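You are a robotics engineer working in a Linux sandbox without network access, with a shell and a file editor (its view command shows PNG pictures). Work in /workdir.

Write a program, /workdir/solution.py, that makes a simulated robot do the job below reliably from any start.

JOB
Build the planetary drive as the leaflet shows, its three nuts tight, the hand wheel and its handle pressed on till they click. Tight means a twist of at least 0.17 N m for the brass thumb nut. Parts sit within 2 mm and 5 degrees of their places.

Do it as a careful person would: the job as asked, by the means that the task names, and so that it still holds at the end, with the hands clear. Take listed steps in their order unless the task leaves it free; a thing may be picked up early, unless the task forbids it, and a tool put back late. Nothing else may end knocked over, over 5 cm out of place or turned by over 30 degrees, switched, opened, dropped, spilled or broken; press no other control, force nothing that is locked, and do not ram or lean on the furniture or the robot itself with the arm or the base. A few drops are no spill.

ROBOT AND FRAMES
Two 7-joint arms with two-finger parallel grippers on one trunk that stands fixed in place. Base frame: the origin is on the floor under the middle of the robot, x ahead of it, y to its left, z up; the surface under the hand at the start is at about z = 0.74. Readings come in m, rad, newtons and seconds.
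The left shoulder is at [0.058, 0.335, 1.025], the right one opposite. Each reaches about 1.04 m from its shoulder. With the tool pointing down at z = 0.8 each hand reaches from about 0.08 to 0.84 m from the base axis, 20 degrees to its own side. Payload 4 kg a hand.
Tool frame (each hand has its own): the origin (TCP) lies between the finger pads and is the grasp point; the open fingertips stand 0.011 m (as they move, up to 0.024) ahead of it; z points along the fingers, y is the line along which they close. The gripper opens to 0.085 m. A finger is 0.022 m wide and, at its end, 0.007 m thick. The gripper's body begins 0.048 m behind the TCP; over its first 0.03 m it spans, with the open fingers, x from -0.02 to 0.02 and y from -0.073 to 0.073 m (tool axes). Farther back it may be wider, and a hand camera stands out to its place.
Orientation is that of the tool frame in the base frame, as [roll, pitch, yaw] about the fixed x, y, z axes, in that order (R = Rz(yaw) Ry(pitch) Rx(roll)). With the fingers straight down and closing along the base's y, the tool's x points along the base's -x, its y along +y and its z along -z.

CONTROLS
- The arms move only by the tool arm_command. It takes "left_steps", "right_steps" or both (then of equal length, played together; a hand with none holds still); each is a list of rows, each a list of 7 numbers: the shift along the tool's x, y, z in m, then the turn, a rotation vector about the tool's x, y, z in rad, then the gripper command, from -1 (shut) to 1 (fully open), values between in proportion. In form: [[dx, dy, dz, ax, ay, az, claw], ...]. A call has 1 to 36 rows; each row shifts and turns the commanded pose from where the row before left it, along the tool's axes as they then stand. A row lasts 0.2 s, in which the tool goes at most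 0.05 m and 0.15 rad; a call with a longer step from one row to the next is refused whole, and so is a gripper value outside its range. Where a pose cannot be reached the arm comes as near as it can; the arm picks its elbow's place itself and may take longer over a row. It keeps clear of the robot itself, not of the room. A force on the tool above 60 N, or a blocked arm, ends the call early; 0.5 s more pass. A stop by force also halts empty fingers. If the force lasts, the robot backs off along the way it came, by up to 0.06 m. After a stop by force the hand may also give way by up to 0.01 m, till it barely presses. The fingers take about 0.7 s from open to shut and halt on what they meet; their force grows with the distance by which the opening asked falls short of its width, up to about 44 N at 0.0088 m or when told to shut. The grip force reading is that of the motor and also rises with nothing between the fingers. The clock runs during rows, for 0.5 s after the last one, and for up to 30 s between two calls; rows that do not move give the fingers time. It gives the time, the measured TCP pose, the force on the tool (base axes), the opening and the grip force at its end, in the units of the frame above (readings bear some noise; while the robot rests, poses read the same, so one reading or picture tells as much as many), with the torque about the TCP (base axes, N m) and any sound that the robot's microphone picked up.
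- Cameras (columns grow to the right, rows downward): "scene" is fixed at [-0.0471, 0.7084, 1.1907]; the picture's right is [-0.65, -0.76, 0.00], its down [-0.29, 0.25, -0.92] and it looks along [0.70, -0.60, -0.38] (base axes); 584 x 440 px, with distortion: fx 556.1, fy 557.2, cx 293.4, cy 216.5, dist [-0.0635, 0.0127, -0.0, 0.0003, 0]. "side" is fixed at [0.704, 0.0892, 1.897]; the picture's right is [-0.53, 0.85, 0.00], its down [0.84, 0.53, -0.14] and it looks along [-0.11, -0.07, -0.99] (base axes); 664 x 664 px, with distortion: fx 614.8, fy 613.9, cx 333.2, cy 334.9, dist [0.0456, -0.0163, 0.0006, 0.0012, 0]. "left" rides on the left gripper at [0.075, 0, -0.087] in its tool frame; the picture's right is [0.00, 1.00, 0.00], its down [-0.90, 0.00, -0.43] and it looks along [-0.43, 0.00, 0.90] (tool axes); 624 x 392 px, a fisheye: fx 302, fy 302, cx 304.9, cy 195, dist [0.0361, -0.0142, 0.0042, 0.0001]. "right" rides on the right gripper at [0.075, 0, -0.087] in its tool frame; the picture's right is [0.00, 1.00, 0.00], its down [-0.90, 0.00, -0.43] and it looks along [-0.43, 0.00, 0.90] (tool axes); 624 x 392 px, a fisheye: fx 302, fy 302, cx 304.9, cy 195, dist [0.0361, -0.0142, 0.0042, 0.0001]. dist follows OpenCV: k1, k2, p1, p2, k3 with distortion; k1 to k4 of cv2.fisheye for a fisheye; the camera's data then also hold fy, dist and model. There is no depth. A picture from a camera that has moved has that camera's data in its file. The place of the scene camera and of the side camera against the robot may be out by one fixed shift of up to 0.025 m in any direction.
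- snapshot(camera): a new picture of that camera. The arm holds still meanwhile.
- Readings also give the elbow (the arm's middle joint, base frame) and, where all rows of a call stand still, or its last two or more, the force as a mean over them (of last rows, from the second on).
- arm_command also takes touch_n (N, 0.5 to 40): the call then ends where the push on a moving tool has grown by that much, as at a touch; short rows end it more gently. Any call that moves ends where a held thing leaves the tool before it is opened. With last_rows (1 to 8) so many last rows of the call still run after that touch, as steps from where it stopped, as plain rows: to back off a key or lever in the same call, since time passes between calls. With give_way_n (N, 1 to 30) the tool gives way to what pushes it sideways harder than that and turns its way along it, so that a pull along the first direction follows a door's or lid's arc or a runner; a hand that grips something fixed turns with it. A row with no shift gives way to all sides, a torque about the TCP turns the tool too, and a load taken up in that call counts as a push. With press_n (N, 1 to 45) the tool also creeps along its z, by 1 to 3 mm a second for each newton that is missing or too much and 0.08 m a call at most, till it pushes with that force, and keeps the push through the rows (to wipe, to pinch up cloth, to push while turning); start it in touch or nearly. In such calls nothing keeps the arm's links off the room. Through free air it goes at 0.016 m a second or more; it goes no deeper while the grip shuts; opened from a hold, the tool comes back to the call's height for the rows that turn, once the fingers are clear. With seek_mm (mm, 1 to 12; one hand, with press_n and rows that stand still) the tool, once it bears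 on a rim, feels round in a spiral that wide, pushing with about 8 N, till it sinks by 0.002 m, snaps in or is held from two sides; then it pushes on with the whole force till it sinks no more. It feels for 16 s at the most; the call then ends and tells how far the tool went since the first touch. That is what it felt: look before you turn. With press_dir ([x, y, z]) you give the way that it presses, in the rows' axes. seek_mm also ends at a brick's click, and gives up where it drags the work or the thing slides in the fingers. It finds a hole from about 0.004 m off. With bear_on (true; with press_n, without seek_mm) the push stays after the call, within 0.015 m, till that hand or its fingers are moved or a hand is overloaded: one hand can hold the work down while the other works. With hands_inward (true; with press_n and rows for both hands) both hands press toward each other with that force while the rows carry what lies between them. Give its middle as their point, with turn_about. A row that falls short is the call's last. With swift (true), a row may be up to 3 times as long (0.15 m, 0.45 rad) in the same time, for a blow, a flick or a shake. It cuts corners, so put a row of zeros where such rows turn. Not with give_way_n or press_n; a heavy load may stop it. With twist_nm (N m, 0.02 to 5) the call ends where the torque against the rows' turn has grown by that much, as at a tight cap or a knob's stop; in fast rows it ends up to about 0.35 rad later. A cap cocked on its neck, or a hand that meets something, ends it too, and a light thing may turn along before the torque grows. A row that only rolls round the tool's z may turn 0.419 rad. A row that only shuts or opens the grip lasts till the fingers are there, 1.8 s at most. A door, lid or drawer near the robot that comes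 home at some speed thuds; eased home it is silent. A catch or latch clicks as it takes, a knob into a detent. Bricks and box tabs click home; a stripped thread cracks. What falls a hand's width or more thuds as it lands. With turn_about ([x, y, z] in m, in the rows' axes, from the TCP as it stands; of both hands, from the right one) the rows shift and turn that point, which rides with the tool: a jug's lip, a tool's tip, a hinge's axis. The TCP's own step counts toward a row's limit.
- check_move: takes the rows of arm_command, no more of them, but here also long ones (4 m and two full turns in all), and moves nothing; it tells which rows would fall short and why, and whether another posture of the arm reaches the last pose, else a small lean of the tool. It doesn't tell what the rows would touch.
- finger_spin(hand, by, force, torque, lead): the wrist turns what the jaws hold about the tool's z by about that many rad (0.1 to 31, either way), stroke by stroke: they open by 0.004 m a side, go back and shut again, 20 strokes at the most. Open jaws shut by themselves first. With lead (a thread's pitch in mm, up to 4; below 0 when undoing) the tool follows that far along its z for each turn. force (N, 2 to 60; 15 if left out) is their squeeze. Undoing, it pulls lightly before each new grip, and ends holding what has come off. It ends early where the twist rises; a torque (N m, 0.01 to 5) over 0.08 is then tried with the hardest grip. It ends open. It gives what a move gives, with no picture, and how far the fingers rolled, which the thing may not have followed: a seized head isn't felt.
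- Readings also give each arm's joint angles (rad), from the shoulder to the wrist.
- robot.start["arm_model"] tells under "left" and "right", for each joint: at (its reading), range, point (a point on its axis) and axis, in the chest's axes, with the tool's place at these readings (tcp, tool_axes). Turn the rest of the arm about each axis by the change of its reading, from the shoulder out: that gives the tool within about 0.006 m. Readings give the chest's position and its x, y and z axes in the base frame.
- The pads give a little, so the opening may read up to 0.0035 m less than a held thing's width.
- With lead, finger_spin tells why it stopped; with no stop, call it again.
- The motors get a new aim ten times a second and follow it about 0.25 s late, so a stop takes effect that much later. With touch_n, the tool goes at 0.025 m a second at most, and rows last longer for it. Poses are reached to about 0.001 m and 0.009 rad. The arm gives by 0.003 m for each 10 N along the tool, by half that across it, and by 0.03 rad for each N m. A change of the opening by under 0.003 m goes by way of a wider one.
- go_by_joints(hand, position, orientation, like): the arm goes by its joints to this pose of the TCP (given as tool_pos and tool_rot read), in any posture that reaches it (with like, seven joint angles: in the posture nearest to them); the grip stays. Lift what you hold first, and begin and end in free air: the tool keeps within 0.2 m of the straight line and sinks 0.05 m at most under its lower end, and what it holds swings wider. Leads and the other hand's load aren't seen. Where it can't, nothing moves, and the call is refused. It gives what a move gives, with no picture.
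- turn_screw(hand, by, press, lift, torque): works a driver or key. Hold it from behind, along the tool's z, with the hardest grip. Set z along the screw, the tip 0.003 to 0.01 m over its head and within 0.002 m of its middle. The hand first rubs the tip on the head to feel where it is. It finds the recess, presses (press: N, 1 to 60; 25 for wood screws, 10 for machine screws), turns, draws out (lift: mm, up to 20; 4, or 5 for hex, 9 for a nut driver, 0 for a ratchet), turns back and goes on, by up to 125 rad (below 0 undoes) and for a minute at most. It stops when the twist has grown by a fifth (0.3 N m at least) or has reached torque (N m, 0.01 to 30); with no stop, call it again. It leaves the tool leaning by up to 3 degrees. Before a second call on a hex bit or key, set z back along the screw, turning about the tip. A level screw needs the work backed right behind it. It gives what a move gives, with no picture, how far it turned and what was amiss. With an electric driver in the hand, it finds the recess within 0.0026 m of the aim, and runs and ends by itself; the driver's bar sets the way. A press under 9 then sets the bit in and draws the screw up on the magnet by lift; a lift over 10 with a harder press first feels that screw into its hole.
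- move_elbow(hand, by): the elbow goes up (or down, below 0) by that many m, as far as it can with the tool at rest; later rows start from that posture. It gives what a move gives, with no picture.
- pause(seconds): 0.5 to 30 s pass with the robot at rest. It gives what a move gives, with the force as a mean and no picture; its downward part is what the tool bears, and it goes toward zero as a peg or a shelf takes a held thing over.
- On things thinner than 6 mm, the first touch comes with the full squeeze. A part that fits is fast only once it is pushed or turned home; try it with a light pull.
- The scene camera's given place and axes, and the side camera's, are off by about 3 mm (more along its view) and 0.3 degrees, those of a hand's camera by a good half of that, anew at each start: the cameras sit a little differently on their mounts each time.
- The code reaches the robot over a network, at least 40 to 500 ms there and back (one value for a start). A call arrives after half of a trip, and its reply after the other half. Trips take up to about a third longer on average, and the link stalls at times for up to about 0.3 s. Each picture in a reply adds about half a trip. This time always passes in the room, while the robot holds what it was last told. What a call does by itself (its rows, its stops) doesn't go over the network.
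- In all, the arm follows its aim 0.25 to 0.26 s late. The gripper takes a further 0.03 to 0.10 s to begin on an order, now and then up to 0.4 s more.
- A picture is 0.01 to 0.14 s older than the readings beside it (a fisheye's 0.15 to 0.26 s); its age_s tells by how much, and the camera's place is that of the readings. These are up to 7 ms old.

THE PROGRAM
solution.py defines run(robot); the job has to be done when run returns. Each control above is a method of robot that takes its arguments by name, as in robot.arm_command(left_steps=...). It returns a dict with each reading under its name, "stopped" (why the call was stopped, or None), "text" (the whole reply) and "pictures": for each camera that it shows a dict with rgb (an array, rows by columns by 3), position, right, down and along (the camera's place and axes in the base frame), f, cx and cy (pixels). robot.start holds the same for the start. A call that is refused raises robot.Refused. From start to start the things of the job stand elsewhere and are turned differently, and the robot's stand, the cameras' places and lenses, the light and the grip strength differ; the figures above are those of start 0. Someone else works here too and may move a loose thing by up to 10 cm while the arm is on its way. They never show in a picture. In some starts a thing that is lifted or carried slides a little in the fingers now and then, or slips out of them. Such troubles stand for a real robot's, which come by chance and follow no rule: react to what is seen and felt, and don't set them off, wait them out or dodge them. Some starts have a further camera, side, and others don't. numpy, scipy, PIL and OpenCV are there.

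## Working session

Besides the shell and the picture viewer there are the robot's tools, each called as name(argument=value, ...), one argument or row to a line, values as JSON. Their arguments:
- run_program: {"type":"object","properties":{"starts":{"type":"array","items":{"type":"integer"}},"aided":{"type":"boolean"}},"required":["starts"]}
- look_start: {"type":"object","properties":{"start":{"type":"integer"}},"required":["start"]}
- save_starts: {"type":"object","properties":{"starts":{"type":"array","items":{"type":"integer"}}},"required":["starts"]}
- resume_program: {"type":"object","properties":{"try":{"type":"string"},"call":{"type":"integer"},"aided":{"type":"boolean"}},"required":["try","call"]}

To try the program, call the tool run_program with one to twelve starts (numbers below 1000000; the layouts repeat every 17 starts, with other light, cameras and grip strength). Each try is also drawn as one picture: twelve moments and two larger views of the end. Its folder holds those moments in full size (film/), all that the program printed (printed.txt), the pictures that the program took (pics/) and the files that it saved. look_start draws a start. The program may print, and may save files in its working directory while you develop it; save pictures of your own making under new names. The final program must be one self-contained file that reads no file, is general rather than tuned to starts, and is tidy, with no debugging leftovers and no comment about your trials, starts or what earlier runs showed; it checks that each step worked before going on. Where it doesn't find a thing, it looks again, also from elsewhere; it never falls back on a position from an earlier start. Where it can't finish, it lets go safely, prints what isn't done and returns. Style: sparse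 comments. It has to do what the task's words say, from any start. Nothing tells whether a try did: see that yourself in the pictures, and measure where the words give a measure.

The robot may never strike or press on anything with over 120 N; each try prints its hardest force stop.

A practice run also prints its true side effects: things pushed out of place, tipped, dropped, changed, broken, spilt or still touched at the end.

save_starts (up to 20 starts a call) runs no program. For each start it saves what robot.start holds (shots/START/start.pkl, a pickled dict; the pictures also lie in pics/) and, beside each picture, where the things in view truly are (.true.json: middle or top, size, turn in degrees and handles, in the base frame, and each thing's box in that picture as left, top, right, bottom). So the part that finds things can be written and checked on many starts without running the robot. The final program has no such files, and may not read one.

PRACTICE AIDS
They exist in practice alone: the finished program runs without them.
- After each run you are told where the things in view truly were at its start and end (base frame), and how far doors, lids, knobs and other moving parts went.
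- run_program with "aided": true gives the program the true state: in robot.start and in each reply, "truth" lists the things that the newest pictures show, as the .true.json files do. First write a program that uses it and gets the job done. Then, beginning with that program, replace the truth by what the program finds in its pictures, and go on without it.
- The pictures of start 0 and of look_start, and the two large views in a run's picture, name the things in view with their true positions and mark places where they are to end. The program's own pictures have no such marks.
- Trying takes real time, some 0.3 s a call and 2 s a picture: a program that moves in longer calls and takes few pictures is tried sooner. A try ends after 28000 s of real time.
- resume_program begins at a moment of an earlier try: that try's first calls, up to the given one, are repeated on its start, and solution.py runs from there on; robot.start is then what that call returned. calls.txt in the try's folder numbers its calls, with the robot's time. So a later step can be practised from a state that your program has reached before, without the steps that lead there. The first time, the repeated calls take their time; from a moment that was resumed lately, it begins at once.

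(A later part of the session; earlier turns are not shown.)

```bash
cd /workdir; cp bak/final_041.py solution.py; ls runs/043_start64 runs/043_start55; tail -60 runs/043_start64/printed.txt | cut -c1-200
```

```text
runs/043_start55:
calls.txt
film
film.png
log.txt
pics
printed.txt
solution.py
state_00.pkl
state_01.pkl
state_02.pkl
state_03.pkl
state_04.pkl
state_05.pkl
state_06.pkl
state_07.pkl
state_08.pkl
state_09.pkl
state_10.pkl
state_11.pkl
state_12.pkl
state_13.pkl
state_14.pkl
state_15.pkl
state_16.pkl
state_17.pkl
w_001.pkl
w_002.pkl
w_003.pkl
w_004.pkl
w_005.pkl
w_006.pkl
w_007.pkl
w_008.pkl
w_009.pkl
w_010.pkl
w_011.pkl
w_012.pkl
w_013.pkl
w_014.pkl
w_015.pkl
w_016.pkl
w_017.pkl
w_018.pkl
w_019.pkl
w_020.pkl
w_021.pkl
w_022.pkl
w_023.pkl
w_024.pkl
w_025.pkl
w_026.pkl
w_027.pkl
w_028.pkl
w_029.pkl
w_030.pkl
w_031.pkl
w_032.pkl
w_033.pkl
w_034.pkl
w_035.pkl
w_036.pkl
w_037.pkl
w_038.pkl
w_039.pkl
w_040.pkl
w_041.pkl
w_042.pkl
w_043.pkl
w_044.pkl
w_045.pkl
w_046.pkl
w_047.pkl
w_048.pkl
w_049.pkl
w_050.pkl
w_051.pkl
w_052.pkl
w_053.pkl
w_054.pkl
w_055.pkl
w_056.pkl
w_057.pkl
w_058.pkl
w_059.pkl
w_060.pkl
w_061.pkl
w_062.pkl
w_063.pkl
w_064.pkl
w_065.pkl
w_066.pkl
w_067.pkl
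w_068.pkl
w_069.pkl
w_070.pkl
w_071.pkl
w_072.pkl
w_073.pkl
w_074.pkl
w_075.pkl
w_076.pkl
w_077.pkl
w_078.pkl
w_079.pkl
w_080.pkl
w_081.pkl
w_082.pkl
w_083.pkl
w_084.pkl
w_085.pkl
w_086.pkl
w_087.pkl
w_088.pkl
w_089.pkl
w_090.pkl
w_091.pkl
w_092.pkl
w_093.pkl
w_094.pkl
w_095.pkl
w_096.pkl
w_097.pkl
w_098.pkl
w_099.pkl
w_100.pkl
w_101.pkl
w_102.pkl
w_103.pkl
w_104.pkl
w_105.pkl
w_106.pkl
w_107.pkl
w_108.pkl
w_109.pkl
w_110.pkl
w_111.pkl
w_112.pkl
w_113.pkl
w_114.pkl
w_115.pkl
w_116.pkl
w_117.pkl
w_118.pkl
w_119.pkl
w_120.pkl
w_121.pkl
w_122.pkl
w_123.pkl
w_124.pkl
w_125.pkl
w_126.pkl
w_127.pkl
w_128.pkl
w_129.pkl
w_130.pkl
w_131.pkl
w_132.pkl
w_133.pkl
w_134.pkl
w_135.pkl
w_136.pkl
w_137.pkl
w_138.pkl
w_139.pkl
w_140.pkl
w_141.pkl
w_142.pkl
w_143.pkl
w_144.pkl
w_145.pkl
w_146.pkl
w_147.pkl
w_148.pkl
w_149.pkl
w_150.pkl
w_151.pkl
w_152.pkl
w_153.pkl
w_154.pkl
w_155.pkl
w_156.pkl
w_157.pkl
w_158.pkl
w_159.pkl
w_160.pkl
w_161.pkl
w_162.pkl
w_163.pkl
w_164.pkl
w_165.pkl
w_166.pkl
w_167.pkl
w_168.pkl
w_169.pkl
w_170.pkl
w_171.pkl
w_172.pkl
w_173.pkl
w_174.pkl
w_175.pkl
w_176.pkl
w_177.pkl
w_178.pkl
w_179.pkl
w_180.pkl
w_181.pkl
w_182.pkl
w_183.pkl
w_184.pkl
w_185.pkl
w_186.pkl
w_187.pkl
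w_188.pkl
w_189.pkl
w_190.pkl
w_191.pkl
w_192.pkl
w_193.pkl
w_194.pkl
w_195.pkl
w_196.pkl
w_197.pkl
w_198.pkl
w_199.pkl
w_200.pkl
w_201.pkl
w_202.pkl
w_203.pkl
w_204.pkl
w_205.pkl
w_206.pkl
w_207.pkl
w_208.pkl
w_209.pkl
w_210.pkl
w_211.pkl
w_212.pkl
w_213.pkl
w_214.pkl
w_215.pkl
w_216.pkl
w_217.pkl
w_218.pkl
w_219.pkl
w_220.pkl
w_221.pkl
w_222.pkl
w_223.pkl
w_224.pkl
w_225.pkl
w_226.pkl
w_227.pkl
w_228.pkl
w_229.pkl
w_230.pkl
w_231.pkl
w_232.pkl
w_233.pkl
w_234.pkl
w_235.pkl
w_236.pkl
w_237.pkl
w_238.pkl
w_239.pkl
w_240.pkl
w_241.pkl
w_242.pkl
w_243.pkl
w_244.pkl
w_245.pkl
w_246.pkl
w_247.pkl
w_248.pkl
w_249.pkl
w_250.pkl
w_251.pkl
w_252.pkl
w_253.pkl
w_254.pkl
w_255.pkl
w_256.pkl
w_257.pkl
w_258.pkl
w_259.pkl
w_260.pkl
w_261.pkl
w_262.pkl
w_263.pkl
w_264.pkl
w_265.pkl
w_266.pkl
w_267.pkl
w_268.pkl
w_269.pkl
w_270.pkl
w_271.pkl
w_272.pkl
w_273.pkl
w_274.pkl
w_275.pkl
w_276.pkl
w_277.pkl
w_278.pkl
w_279.pkl
w_280.pkl
w_281.pkl
w_282.pkl
w_283.pkl
w_284.pkl
w_285.pkl
w_286.pkl
w_287.pkl
w_288.pkl
w_289.pkl
w_290.pkl
w_291.pkl
w_292.pkl
w_293.pkl
w_294.pkl
w_295.pkl
w_296.pkl
w_297.pkl
w_298.pkl
w_299.pkl
w_300.pkl
w_301.pkl
w_302.pkl
w_303.pkl
w_304.pkl
w_305.pkl
w_306.pkl
w_307.pkl
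w_308.pkl
w_309.pkl
w_310.pkl
w_311.pkl
w_312.pkl
w_313.pkl
w_314.pkl
w_315.pkl
w_316.pkl
w_317.pkl
w_318.pkl
w_319.pkl
w_320.pkl
w_321.pkl
w_322.pkl
w_323.pkl
w_324.pkl
w_325.pkl
w_326.pkl
w_327.pkl
w_328.pkl
w_329.pkl
w_330.pkl
w_331.pkl
w_332.pkl
w_333.pkl
w_334.pkl
w_335.pkl
w_336.pkl
w_337.pkl
w_338.pkl
w_339.pkl
w_340.pkl
w_341.pkl
w_342.pkl
w_343.pkl
w_344.pkl
w_345.pkl
w_346.pkl
w_347.pkl
w_348.pkl
w_349.pkl
w_350.pkl
w_351.pkl
w_352.pkl
w_353.pkl
w_354.pkl
w_355.pkl
w_356.pkl
w_357.pkl
w_358.pkl
w_359.pkl
w_360.pkl
w_361.pkl
w_362.pkl
w_363.pkl
w_364.pkl
w_365.pkl
w_366.pkl
w_367.pkl
w_368.pkl
w_369.pkl
w_370.pkl
w_371.pkl
w_372.pkl
w_373.pkl
w_374.pkl
w_375.pkl
w_376.pkl
w_377.pkl
w_378.pkl
w_379.pkl
w_380.pkl
w_381.pkl
w_382.pkl
w_383.pkl
w_384.pkl
w_385.pkl
w_386.pkl

runs/043_start64:
calls.txt
film
film.png
log.txt
pics
printed.txt
solution.py
state_00.pkl
state_01.pkl
state_02.pkl
state_03.pkl
state_04.pkl
state_05.pkl
state_06.pkl
state_07.pkl
state_08.pkl
state_09.pkl
state_10.pkl
state_11.pkl
state_12.pkl
state_13.pkl
w_001.pkl
w_002.pkl
w_003.pkl
w_004.pkl
w_005.pkl
w_006.pkl
w_007.pkl
w_008.pkl
w_009.pkl
w_010.pkl
w_011.pkl
w_012.pkl
w_013.pkl
w_014.pkl
w_015.pkl
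w_016.pkl
w_017.pkl
w_018.pkl
w_019.pkl
w_020.pkl
w_021.pkl
w_022.pkl
w_023.pkl
w_024.pkl
w_025.pkl
w_026.pkl
w_027.pkl
w_028.pkl
w_029.pkl
w_030.pkl
w_031.pkl
w_032.pkl
w_033.pkl
w_034.pkl
w_035.pkl
w_036.pkl
w_037.pkl
w_038.pkl
w_039.pkl
w_040.pkl
w_041.pkl
w_042.pkl
w_043.pkl
w_044.pkl
w_045.pkl
w_046.pkl
w_047.pkl
w_048.pkl
w_049.pkl
w_050.pkl
w_051.pkl
w_052.pkl
w_053.pkl
w_054.pkl
w_055.pkl
w_056.pkl
w_057.pkl
w_058.pkl
w_059.pkl
w_060.pkl
w_061.pkl
w_062.pkl
w_063.pkl
w_064.pkl
w_065.pkl
w_066.pkl
w_067.pkl
w_068.pkl
w_069.pkl
w_070.pkl
w_071.pkl
w_072.pkl
w_073.pkl
w_074.pkl
w_075.pkl
w_076.pkl
w_077.pkl
w_078.pkl
w_079.pkl
w_080.pkl
w_081.pkl
w_082.pkl
w_083.pkl
w_084.pkl
w_085.pkl
w_086.pkl
w_087.pkl
w_088.pkl
w_089.pkl
w_090.pkl
w_091.pkl
w_092.pkl
w_093.pkl
w_094.pkl
w_095.pkl
w_096.pkl
w_097.pkl
w_098.pkl
w_099.pkl
w_100.pkl
w_101.pkl
w_102.pkl
w_103.pkl
w_104.pkl
w_105.pkl
w_106.pkl
w_107.pkl
w_108.pkl
w_109.pkl
w_110.pkl
w_111.pkl
w_112.pkl
w_113.pkl
w_114.pkl
w_115.pkl
w_116.pkl
w_117.pkl
w_118.pkl
w_119.pkl
w_120.pkl
w_121.pkl
w_122.pkl
w_123.pkl
w_124.pkl
w_125.pkl
w_126.pkl
w_127.pkl
w_128.pkl
w_129.pkl
w_130.pkl
w_131.pkl
w_132.pkl
w_133.pkl
w_134.pkl
w_135.pkl
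w_136.pkl
w_137.pkl
w_138.pkl
w_139.pkl
w_140.pkl
w_141.pkl
w_142.pkl
w_143.pkl
w_144.pkl
w_145.pkl
w_146.pkl
w_147.pkl
w_148.pkl
w_149.pkl
w_150.pkl
w_151.pkl
w_152.pkl
w_153.pkl
w_154.pkl
w_155.pkl
w_156.pkl
w_157.pkl
w_158.pkl
w_159.pkl
w_160.pkl
w_161.pkl
w_162.pkl
w_163.pkl
w_164.pkl
w_165.pkl
w_166.pkl
w_167.pkl
w_168.pkl
w_169.pkl
w_170.pkl
w_171.pkl
w_172.pkl
w_173.pkl
w_174.pkl
w_175.pkl
w_176.pkl
w_177.pkl
w_178.pkl
w_179.pkl
w_180.pkl
w_181.pkl
w_182.pkl
w_183.pkl
w_184.pkl
w_185.pkl
w_186.pkl
w_187.pkl
w_188.pkl
w_189.pkl
w_190.pkl
w_191.pkl
w_192.pkl
w_193.pkl
w_194.pkl
w_195.pkl
w_196.pkl
w_197.pkl
w_198.pkl
w_199.pkl
w_200.pkl
w_201.pkl
w_202.pkl
w_203.pkl
w_204.pkl
w_205.pkl
w_206.pkl
w_207.pkl
w_208.pkl
w_209.pkl
w_210.pkl
w_211.pkl
w_212.pkl
w_213.pkl
Stopped: the left hand was stopped: out of reach. Not done: bearing, nut, nut, nut, wheel, [6, 11, 13]
```

```bash
cd /workdir; tail -70 runs/043_start64/log.txt | cut -c1-230
```

```text
[720 1628s]    ! arm_command ['stops so far: 1']
[721 1628s]    (look 213 left) [-0.2  1.3 -0.2  0.2  0.2  1.1 -1.5]
[721 1628s]     disc bearing at [964. 579. 746.] match 29 tilt 14 inside 0.36 floats False score 0.08
[721 1628s]     disc bearing at [1032.  472.  758.] match 23 tilt 40 inside 0.00 floats False score 0.22
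[721 1628s]     disc bearing at [952. 550. 797.] match 23 tilt 39 inside 0.00 floats True score 0.09
[721 1628s]     disc bearing at [943. 528. 794.] match 23 tilt 7 inside 0.00 floats True score 0.12
[721 1628s]     disc bearing at [1017.  531.  767.] match 22 tilt 39 inside 0.00 floats True score 0.10
[721 1628s]     disc bearing at [933. 553. 746.] match 22 tilt 43 inside 0.39 floats False score 0.11
[721 1628s]     disc bearing at [1021.  510.  752.] match 21 tilt 38 inside 0.04 floats False score 0.07
[721 1628s]     disc bearing at [969. 472. 860.] match 21 tilt 38 inside 0.00 floats True score 0.08
[721 1628s]     stray bearing misfit 1.96 tilt 90 at [1049.  574.  822.] low 69.6 score 0.55
[721 1628s]     stray bearing misfit 1.80 tilt 89 at [1042.  574.  830.] low 76.8 score 0.30
[721 1628s]     stray bearing misfit 2.28 tilt 8 at [1042.  576.  824.] low 78.5 score 0.06
[721 1628s]     stray bearing misfit 2.23 tilt 6 at [1042.  576.  744.] low -0.9 score 0.08
[721 1628s]     stray bearing misfit 2.28 tilt 177 at [1044.  576.  824.] low 79.3 score 0.07
[721 1628s]     stray bearing misfit 2.24 tilt 172 at [1043.  576.  745.] low -0.7 score 0.09
[721 1628s]     stray bearing misfit 1.60 tilt 92 at [978. 516. 754.] low 1.3 score 0.27
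[721 1628s]     stray bearing misfit 1.94 tilt 107 at [984. 524. 743.] low -10.8 score 0.30
[721 1628s]     stray bearing misfit 2.10 tilt 3 at [977. 513. 751.] low 7.1 score 0.07
[721 1628s]     stray bearing misfit 2.08 tilt 1 at [977. 513. 743.] low -1.1 score 0.07
[721 1628s]     stray bearing misfit 2.10 tilt 177 at [979. 513. 753.] low 7.7 score 0.08
[721 1628s]     stray bearing misfit 2.06 tilt 175 at [978. 513. 746.] low 0.8 score 0.08
[721 1628s]     stray bearing misfit 1.44 tilt 108 at [1007.  522.  749.] low -5.0 score 0.37
[721 1628s]     stray bearing misfit 1.53 tilt 91 at [1001.  517.  754.] low 0.9 score 0.27
[721 1628s]     stray bearing misfit 1.85 tilt 6 at [1007.  525.  751.] low 6.3 score 0.12
[721 1628s]     stray bearing misfit 1.80 tilt 9 at [1007.  525.  743.] low -2.5 score 0.10
[721 1628s]     stray bearing misfit 1.84 tilt 169 at [1006.  525.  753.] low 5.9 score 0.12
[721 1628s]     stray bearing misfit 1.83 tilt 175 at [1005.  524.  745.] low -0.8 score 0.13
[721 1628s]     disc bearing at [934. 553. 748.] match 39 tilt 67 inside 0.26 floats False score 0.13
[721 1628s]     disc bearing at [933. 553. 744.] match 34 tilt 70 inside 0.46 floats False score 0.16
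[721 1628s]     disc bearing at [932. 553. 755.] match 34 tilt 74 inside 0.00 floats False score 0.14
[721 1628s]     disc bearing at [932. 554. 744.] match 34 tilt 39 inside 0.55 floats False score 0.10
[721 1628s]     disc bearing at [1035.  508.  770.] match 33 tilt 57 inside 0.00 floats False score 0.27
[721 1628s]     disc bearing at [1029.  509.  784.] match 33 tilt 69 inside 0.00 floats True score 0.23
[721 1628s]     disc bearing at [932. 554. 747.] match 33 tilt 39 inside 0.50 floats False score 0.10
[721 1628s]     disc bearing at [935. 553. 748.] match 32 tilt 58 inside 0.18 floats False score 0.11
[722 1657s]    ! arm_command ['stops so far: 1']
[723 1658s]    ! arm_command ['stops so far: 1']
[724 1660s]    ! arm_command ['stops so far: 2, the hardest at 72 N', 'stopped in row 4 (left hand): the force on the tool passed its limit at 72 N (the readings are from after the stop); the commanded pose is now the measured one
[724 1660s] TROUBLE the left hand was stopped: stopped in row 4 (left hand): the force on the tool passed its limit at 72 N (the readings are from after the stop); the commanded pose is now the measured one
[725 1661s]    ! arm_command ['stops so far: 2, the hardest at 72 N']
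[726 1662s]    ! arm_command ['stops so far: 2, the hardest at 72 N']
[727 1664s]    ! arm_command ['left hand out of reach, approached as far as the arm can: row 4 (row 4: joint 4 at its end (1 is at the shoulder); short by 0.01 m and 0.07 rad)', 'stops so far: 2, the hardest at 72 N']
[727 1664s] TROUBLE the left hand was stopped: out of reach
[727 1664s] Traceback (most recent call last):
  File "solution.py", line 2111, in run
    job.build()
    ~~~~~~~~~^^
  File "solution.py", line 2083, in build
    self.put_right((70, 0, -70)[len(troubles) % 3])
    ~~~~~~~~~~~~~~^^^^^^^^^^^^^^^^^^^^^^^^^^^^^^^^^
  File "solution.py", line 2053, in put_right
    self.look_over(self.mishaps.pop())
    ~~~~~~~~~~~~~~^^^^^^^^^^^^^^^^^^^^
  File "solution.py", line 2023, in look_over
    views = self.circle(centre, 170)
  File "solution.py", line 1411, in circle
    return [self.look_from(arm, over, wound) for wound in (wounds if arm.wound(arm.aim) < 2.5 else wounds[::-1])]
            ~~~~~~~~~~~~~~^^^^^^^^^^^^^^^^^^
  File "solution.py", line 1402, in look_from
    self.travel(arm, self.clear_above(arm, arm.facing(place, wound, pitch), 25), opening=85)
    ~~~~~~~~~~~^^^^^^^^^^^^^^^^^^^^^^^^^^^^^^^^^^^^^^^^^^^^^^^^^^^^^^^^^^^^^^^^^^^^^^^^^^^^^
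  File "solution.py", line 1366, in travel
    self.go(arm, T, opening, rest)
    ~~~~~~~^^^^^^^^^^^^^^^^^^^^^^^
  File "solution.py", line 1381, in go
    raise arm.was_stopped()
<run_path>.Trouble: the left hand was stopped: out of reach

[728 1669s]    ! arm_command ['stops so far: 2, the hardest at 72 N']
```

```bash
cd /workdir; cat src/j_job.py
```

```text
# ---------------------------------------------------------------- the job

NUT_SEAT, THREAD, THREAD_LENGTH, FIRST_TURN = 87.4, 1.0, 6.2, 0.9
CARRIER_YAW, WHEEL_YAW = np.pi / 3, -np.pi / 2
FASTENED = ('nut', 'wheel', 'handle')
# A part that lands on a rim is tried again this far to the side.
ASIDE = (0 * UP, 0 * UP, *polar(1.3, np.pi / 3 * np.array([0, 2, 4, 1, 3, 5])))


class Step:
    """`seat` gives the part's place. It first touches `rise` above that, and the hand lets go `short` above it."""

    def __init__(self, kind, seat, rise, put, finish=None, short=0.0):
        self.kind, self.seat, self.rise, self.put, self.finish, self.short = kind, seat, rise, put, finish, short


class Job(Handler):
    def __init__(self, robot):
        super().__init__(robot)
        self.steps, self.done = self.list_steps(), 0

    def seat(self, height, radius=0.0, angle=0.0, yaw=0.0):
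        return self.base.pose @ upright(*polar(radius, angle)[:2], height, yaw)

    def inward(self, T):
        return (self.base.place - T[:3, 3]) * [1, 1, 0] / PIN_CIRCLE

    def carrier(self):
        return [p for p in self.built if 'carrier' in p.kind][-1]

    def planets(self):
        return [p for p in self.built[self.built.index(self.carrier()):] if p.kind == 'planet']

    def carrier_turn(self):
        """How far the uppermost carrier is turned from where the leaflet has it; it turns four times as far as the one below."""
        turn = 0.0
        for part in [p for p in self.built if 'carrier' in p.kind]:
            turn = 4 * turn + wrap(yaw_of(inverse(self.base.pose) @ part.pose) - CARRIER_YAW - 4 * turn, THIRD)
        return turn

    def list_steps(self):
        def planet(height):
            angles = CARRIER_YAW + self.carrier_turn() + np.array(SPOKES)
            seats = [self.seat(height, PIN_CIRCLE - 0.6, a, -2 * a - TOOTH / 2) for a in angles]
            return next(T for T in seats if all(apart(T[:3, 3], p.place) > 10 for p in self.planets()))

        def sun(height):
            nominal = CARRIER_YAW + 4 * self.carrier_turn()
            planets = [inverse(self.base.pose) @ p.pose for p in self.planets()]
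            wanted = np.array([2 * np.arctan2(T[1, 3], T[0, 3]) - yaw_of(T) + TOOTH / 2 for T in planets])
            return self.seat(height, yaw=nominal + np.angle(np.exp(12j * (wanted - nominal)).sum()) / 12)

        def stage(height):
            return [Step('ring', lambda: self.seat(height), 94.5 - height, self.slide_on),
                    *(Step('planet', lambda: planet(height), 16.5, self.mesh) for _ in SPOKES)]

        return [
            Step('bearing', lambda: self.seat(9), 7.5, self.slide_on),
            Step('pulley carrier', lambda: self.seat(10.5, yaw=CARRIER_YAW), 5.5, self.slide_on),
            *stage(30.2),
            Step('sun carrier', lambda: sun(30.2), 13.5, self.mesh),
            *stage(55.2),
            Step('sun', lambda: sun(55.2), 13.5, self.mesh, self.set_train),
            Step('bridge', lambda: self.seat(80.4), 25, self.slide_on),
            Step('bearing', lambda: self.seat(82.9), 22.5, self.slide_on, self.push_home, short=8.5),
            *(Step('nut', lambda a=a: self.seat(NUT_SEAT, STUD_CIRCLE, a), 9, self.start_thread, self.screw_down,
                   short=THREAD_LENGTH) for a in SPOKES),
            Step('wheel', lambda: self.seat(96.3, yaw=WHEEL_YAW), 8.5, self.press_on),
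            Step('handle', lambda: self.built[-1].pose @ upright(WHEEL_PIN, 0, 12), 15, self.press_on)]

    def target(self, step):
        kind, seat = step.kind, step.seat()
        return Target(GRIPS[kind][1], alike(kind, shifted(seat, step.short * UP)), step.rise - step.short,
                      self.obstacles(*self.loose), FIRST_TURN * (kind == 'nut'), self.inward(seat) * (kind == 'planet'))

    def fit(self, step):
        target = self.target(step)
        arm = self.fetch(step.kind, target)
        goal = target.best(arm, shifted(inverse(arm.hold), 1.5 * UP), arm.aim)[1]
        if goal is None:
            raise Trouble(f'the {step.kind} cannot be brought to its place in this grip')
        for aside in ASIDE:
            self.bring(arm, shifted(goal, aside), target.rise)
            if step.put(arm, shifted(goal, aside)):
                break
            log('  ASIDE after', np.round(aside, 1))
        else:
            raise Trouble(f'the {step.kind} does not go into its place')
        part = self.release(arm, goal if step.kind == 'nut' else shifted(goal, -step.short * UP))
        self.loose.remove(part)
        self.built.append(part)
        if not self.inspect(arm) and step.kind not in FASTENED:
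            self.built.pop()
            raise Trouble(f'the {part.kind} is not seated')

    def bring(self, arm, goal, rise):
        """Brings the held part just over where it first touches, `rise` above the goal."""
        part = arm.held
        self.travel(arm, shifted(goal, (rise + 10) * UP) @ inverse(arm.hold))
        self.check_hold(arm)
        T = shifted(goal, (rise + 3) * UP) @ inverse(arm.hold)
        if not arm.move(T, speed=100):
            raise Trouble(f'the {part.kind} met something on the way down')
        holes = polar(STUD_CIRCLE, np.array(SPOKES)) if part.kind in ('ring', 'bridge') else [[0, 0, 0]]
        arm.settle(T, 0.5, points=apply(arm.hold, holes))
        log(f'  over seat: yaw {arm.yaw_and_lean(T)[0]:.2f} lean {np.degrees(leaning(T) / 15):.0f}', where(arm, goal))

    @staticmethod
    def above(arm, goal):
        return (arm.tool @ arm.hold)[2, 3] - goal[2, 3]

    def lower(self, arm, goal, force, beyond=4.0):
        arm.move(shifted(arm.aim, -UP * (self.above(arm, goal) + beyond)), touch_n=force)
        log('  lowered', where(arm, goal))
        if arm.has_lost():
            raise Trouble(f'the {arm.held.kind} has slipped out')

    def slide_on(self, arm, goal):
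        self.lower(arm, goal, 10, 0.0 if arm.held.kind == 'bearing' and self.built else 4.0)
        return self.above(arm, goal) < 1.7

    def mesh(self, arm, goal):
        """Lowers a gear lightly, as the carriers tip easily. Where its teeth land on others, it is turned a little."""
        for turn in (0, 0.13, -0.13, 0.26):
            if turn:
                by = 0.7 * self.inward(goal) + UP * (self.above(arm, goal) + 2)
                T = shifted(goal @ upright(0, 0, 0, turn), by) @ inverse(arm.hold)
                arm.move(T, speed=100)
                arm.settle(T, 0.6, 2)
            self.lower(arm, goal, 4, 0.0)
            if self.above(arm, goal) > 11.5 or 6 <= self.above(arm, goal) < 8.5:
                self.lower(arm, goal, 4, 0.0)
            if self.above(arm, goal) < 6:
                return True
        raise Trouble(f'the {arm.held.kind} does not mesh')

    def press_on(self, arm, goal):
        """Presses till the part clicks, but no further where it has landed on the rim."""
        for force in (12, 16, 20):
            self.lower(arm, goal, force, 10)
            if arm.heard('click', 'snap'):
                return True
            if self.above(arm, goal) > 5:
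                break
        return False

    def start_thread(self, arm, goal):
        """Gives the nut a first turn and pulls lightly to feel whether the thread has taken."""
        self.lower(arm, goal, 5)
        arm.move(shifted(arm.aim, -1.5 * UP))
        arm.turn(inverse(arm.hold), FIRST_TURN, THREAD)
        log('  turned', where(arm, goal))
        arm.move(shifted(arm.aim, 14 * UP), touch_n=6)
        log('  pulled', where(arm, goal))
        return self.above(arm, goal) < 2

    def inspect(self, arm):
        """Draws back from the last part built and tells whether it is seen in its place."""
        part = self.built[-1]
        self.lift(arm, max(TABLE + 135, part.place[2] + part.shape.height + 25) - (arm.aim[2, 3] - 24))
        arm.move(opening=85, rest=4)
        views = [arm.look()]
        seated = self.seated(part, views)
        if seated or part.kind == 'planet':
            self.follow_train(views)
        return seated

    def seated(self, part, views):
        if part.kind == 'wheel':
            part.pose = face_pin(views, part.pose)[0]
        elif PERIOD[part.kind] == TOOTH:
            part.pose = upright(*part.place, yaw_of(locate(part.kind, views, part.pose, 1.5, self.around(part))[0]))
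        spread = 1, 1, 1, 0, 0, 0.1 * bool(PERIOD[part.kind])
        pose, score = fit_pose(part.shape, views, part.pose, spread, others=self.around(part))
        log(f'  built {part.kind} {np.round(pose[:3, 3] - part.place, 2)} yaw {np.degrees(yaw_of(inverse(part.pose) @ pose)):.1f} score {score:.2f}')
        if part.kind == 'wheel':
            part.pose = part.pose @ upright(0, 0, 0, yaw_of(inverse(part.pose) @ pose))
        return score > 0.35 and np.linalg.norm(pose[:3, 3] - part.place) < 2.5

    def around(self, *without):
        return [(p.shape, p.pose) for p in (self.base, *self.built, *self.fallen()) if p not in without]

    def follow_train(self, views, most=0.2):
        """The carrier turns freely; this finds how it and its planets stand now. False where it is gone."""
        if len(self.built) < 2 or any(p.kind == 'bridge' for p in self.built):
            return True
        carrier, planets = self.carrier(), self.planets()
        best = 0.0, 0.0
        for turn in np.arange(-most, most + 0.05, 0.1):
            swing = self.base.pose @ upright(0, 0, 0, turn) @ inverse(self.base.pose)
            others = self.around(carrier, *planets) + [(p.shape, swing @ p.pose) for p in planets]
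            pose, score = fit_pose(carrier.shape, views, swing @ carrier.pose, (1, 1, 0, 0, 0, 0.1), others=others)
            best = max(best, (score - 0.1 * abs(turn), yaw_of(inverse(carrier.pose) @ pose)))
        if best[0] > 0.25:
            self.turn_train(best[1])
        log(f'  carrier by {np.degrees(best[1]):.1f} to {np.degrees(self.carrier_turn()):.1f} score {best[0]:.2f}')
        if len(planets) == 3:
            found = [locate('planet', views, p.pose, 2.5, self.around(p)) for p in planets]
            arms = np.array([T[:2, 3] @ [1, 1j] for T, _ in found]), np.array([p.place[:2] @ [1, 1j] for p in planets])
            log('  planets', np.round([s for _, s in found], 2))
            if min(score for _, score in found) > 0.3:
                self.turn_train(np.angle(np.vdot(arms[1] - arms[1].mean(), arms[0])))
                for planet, (T, _) in zip(planets, found):
                    planet.pose = upright(*planet.place, yaw_of(T))
            log(f'  carrier to {np.degrees(self.carrier_turn()):.1f}')
        return best[0] > 0.22

    def turn_train(self, angle):
        for part in [p for p in self.built[:0:-1] if p.kind != 'ring']:
            swing = self.base.pose @ upright(0, 0, 0, angle) @ inverse(self.base.pose)
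            part.pose = swing @ part.pose @ upright(0, 0, 0, angle * {'planet': -3, 'sun': 3}.get(part.kind, 0))
            angle /= 4 if 'carrier' in part.kind else 1

    def stroke(self, part, place, level):
        """The arm, the grasp, and the first and last yaw of the widest clockwise sweep in which it can hold the part."""
        points, best = self.obstacles(part), (0,)
        for arm, penalty in self.arm_costs():
            yaws = arm.bearing(place) + arm.sign * np.arange(0.2, 5.15, 0.1)[::-arm.sign]
            for pitch in np.radians([0, 9, -9, 14, -14]):
                grasp, count = grasp_at((level - 7 * abs(pitch)) * UP, 0, pitch, part.width), 0
                for i, yaw in enumerate(yaws):
                    T = upright(*place, yaw) @ grasp
                    count = count + 1 if arm.reaches(T) and clearance(T, part.width + SPARE, points) > 2 else 0
                    if count > best[0] + penalty:
                        best = count, arm, grasp, yaws[i - count + 1], yaw
                if best[0] == len(yaws):
                    break
        if best[0] < 5:
            raise Trouble(f'no room to turn the {part.kind}')
        return best[1:]

    def reach_down(self, arm, T, opening):
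        self.travel(arm, shifted(T, 22 * UP), opening)
        arm.settle(shifted(T, 22 * UP), 1.0, 2)
        return arm.move(shifted(arm.aim, -UP * (arm.tool[2, 3] - T[2, 3])), touch_n=5)

    def set_train(self):
        """Turns the sun gear till the planets stand between the studs, as on the leaflet."""
        sun = self.built[-1]
        for _ in range(3):
            if abs(self.carrier_turn()) < 0.035:
                return
            arm, grasp, first, last = self.stroke(sun, sun.place, 28)
            angle = np.clip(4 * self.carrier_turn() + 0.05 * np.sign(self.carrier_turn()), last - first, first - last)
            yaw = np.clip(arm.yaw_and_lean(arm.aim)[0], last + max(angle, 0), first + min(angle, 0))
            self.reach_down(arm, upright(*sun.place, yaw) @ grasp, sun.width + SPARE)
            arm.grip(sun.width - 5)
            before = arm.yaw_and_lean(arm.tool)[0]
            arm.turn(grasp, angle, twist_nm=0.15)
            self.turn_train((arm.yaw_and_lean(arm.tool)[0] - before) / 4)
            arm.grip(sun.width + SPARE)
            self.inspect(arm)
        if abs(self.carrier_turn()) > 0.06:
            raise Trouble('the planets do not come to stand between the studs')

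    def push_home(self):
        """The ribs keep the fingers from taking the bearing all the way, so their tips push it."""
        poses = [self.seat(0, yaw=yaw) @ grasp_at((self.built[-1].place[2] - TABLE + 7.8) * UP, 0, pitch, 14)
                 for pitch in (0, 0.1, -0.1) for yaw in np.pi / 6 + np.arange(6) * np.pi / 3]
        _, (arm, T) = cheapest([(penalty + leaning(T) + turning(arm, arm.aim, T), (arm, T))
                                for arm, penalty in self.arm_costs() for T in poses if arm.reaches(T)], lambda *_: 0)
        self.reach_down(arm, shifted(T, 3 * UP), 14)
        arm.move(shifted(arm.aim, -UP * (arm.tool[2, 3] - T[2, 3] + 6)), touch_n=12)
        high = arm.tool[2, 3] - T[2, 3]
        log('  pushed', np.round(arm.tool[:3, 3] - T[:3, 3], 1), arm.force)
        self.lift(arm, 35)
        if high > 2:
            raise Trouble('the bearing does not go down')

    def screw_down(self):
        nut, floor = self.built[-1], TABLE + NUT_SEAT
        arm, grasp, first, last = self.stroke(nut, [*nut.place[:2], floor], 9.0)
        log('  strokes', arm.side, round(leaning(grasp) / 15, 2), first, last)

        def poise(yaw):
            if abs(arm.yaw_and_lean(arm.aim)[0] - yaw) > 0.02:
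                arm.turn(grasp, arm.yaw_and_lean(arm.aim)[0] - yaw)
            arm.settle(upright(*nut.place[:2], max(nut.place[2] - 1, floor), yaw) @ grasp, 1.0, 4, height=1.2)

        def tighten(torque):
            poise((first + last) / 2 + 0.2)
            arm.read(self.robot.finger_spin(hand=arm.side, by=0.8, lead=THREAD, force=60, torque=torque))
            arm.aim, arm.asked = arm.tool, nut.width + SPARE
            return arm.stopped_by('twist')

        self.reach_down(arm, upright(*nut.place, first) @ grasp, nut.width + SPARE)
        pinch = 4.5
        for _ in range(int(50 / (first - last)) + 3):
            poise(first)
            arm.grip(nut.width - pinch)
            if arm.opening < nut.width - 2.5:
                raise Trouble('the nut is not between the fingers')
            pinch = np.clip(pinch * 19 / max(arm.squeeze, 1), 4.5, 12)
            free = arm.turn(grasp, first - last, THREAD * (nut.place[2] > floor + 1.5), twist_nm=0.1)
            nut.pose = shifted(nut.pose, UP * THREAD * (arm.yaw_and_lean(arm.tool)[0] - first) / (2 * np.pi))
            log(f'  stroke at {nut.place[2] - floor:.2f} tool {(arm.tool @ inverse(grasp))[2, 3] - floor:.1f} w {arm.opening:.1f} F {arm.force} G {arm.squeeze}')
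            arm.grip(nut.width + SPARE)
            left = nut.place[2] - floor
            if (not free or left < -0.5) and tighten(0.18):
                break
        else:
            raise Trouble('the nut does not get tight')
        log(f'  tight at {left:.2f}')
        if left > 2.5:
            raise Trouble('the nut jams above its seat')
        # For a margin; a weak grip slips before it gets there.
        tighten(0.25)
        nut.pose = upright(*nut.place[:2], floor)
        self.inspect(arm)

    def adopt(self, step, views):
        """Takes a part that is missing as built where it has fallen into its place."""
        part = Part(step.kind, step.seat())
        if self.seated(part, views) and colour_match(part.kind, views, part.pose) >= 0.4:
            self.built.append(part)
            self.follow_train(views)

    def uppermost(self):
        """The parts that can be lifted off again."""
        top = [p for p in self.built[-1:] if p.place[2] < TABLE + 82]
        return self.planets() if top and top[0].kind == 'planet' else top

    def look_over(self, centre):
        views = self.circle(centre, 170)
        if apart(centre, self.base.place) > 120:
            return self.look_round(views, centre)
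        self.follow_train(views, 1.0)
        step = self.steps[min(len(self.built), len(self.steps) - 1)]
        if step.kind == 'handle':
            self.seated(self.built[-1], views)
        if step.kind in self.missing() and step.kind not in FASTENED:
            self.adopt(step, views)
        self.look_round(views, centre)
        if self.missing():
            return
        if self.follow_train(views):
            self.built = [p for p in self.built if p not in self.uppermost() or self.seated(p, views)]
        else:
            del self.built[self.built.index(self.carrier()):]
        if self.missing():
            self.look_round(views, centre)

    def fallen(self):
        return [p for p in self.loose if not p.standing]

    def put_right(self, shift):
        """Looks over the places where something went wrong and stands up what has fallen.

        Where that lies too deep in the drive, the parts over it come off first."""
        for _ in range(14):
            if self.mishaps:
                self.free_hand()
                while self.mishaps:
                    self.look_over(self.mishaps.pop())
                if self.missing():
                    self.comb(shift)
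            if not self.fallen():
                return
            part = self.fallen()[0]
            over = []
            if apart(part.middle, self.base.place) < 70 + part.shape.radius:
                self.mishaps, over = [self.base.place], self.uppermost()
            if not any(map(self.stand_up, [part] + over)):
                self.misses.clear()
                raise Trouble(f'no way to grip the {part.kind}')
        raise Trouble(f'the {part.kind} does not stay upright')

    def advance(self):
        self.done = min(self.done, len(self.built))
        step = self.steps[self.done]
        if len(self.built) == self.done:
            self.fit(step)
        if step.finish:
            step.finish()
        self.done += 1

    def build(self):
        """Works through the steps. After trouble it goes on from what it then finds."""
        troubles = []
        while self.done < len(self.steps):
            try:
                if not self.loose and not self.built:
                    self.survey()
                self.put_right((70, 0, -70)[len(troubles) % 3])
                self.advance()
            except Exception as trouble:
                log('TROUBLE', trouble if isinstance(trouble, Trouble) else _tb.format_exc())
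                print(f'{self.steps[self.done].kind}: {trouble}')
                troubles.append(self.done)
                if troubles.count(self.done) == 8 or len(troubles) == 30:
                    raise
                place = apply(self.active.tool, [0, 0, 24])
                self.mishaps = [p for p in self.mishaps[-2:] if apart(p, place) > 50] + [place]

    def withdraw(self):
        """Lets go of whatever is held, at worst on what lies right below, and takes the hand clear."""
        arm = self.active
        for last in (False, False, False, True) * bool(arm):
            try:
                if last and arm.held:
                    arm.move(shifted(arm.aim, UP * (TABLE - arm.aim[2, 3])), touch_n=3)
                    self.release(arm, arm.tool @ arm.hold)
                self.free_hand()
                return self.park(arm)
            except Exception as trouble:
                print(f'withdrawing: {trouble}')


def run(robot):
    job = Job(robot)
    try:
        job.build()
        print('The drive is built.')
    except Exception as trouble:
        log(_tb.format_exc())
        print(f'Stopped: {trouble}. Not done: {", ".join(step.kind for step in job.steps[job.done:])}.')
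    job.withdraw()
```

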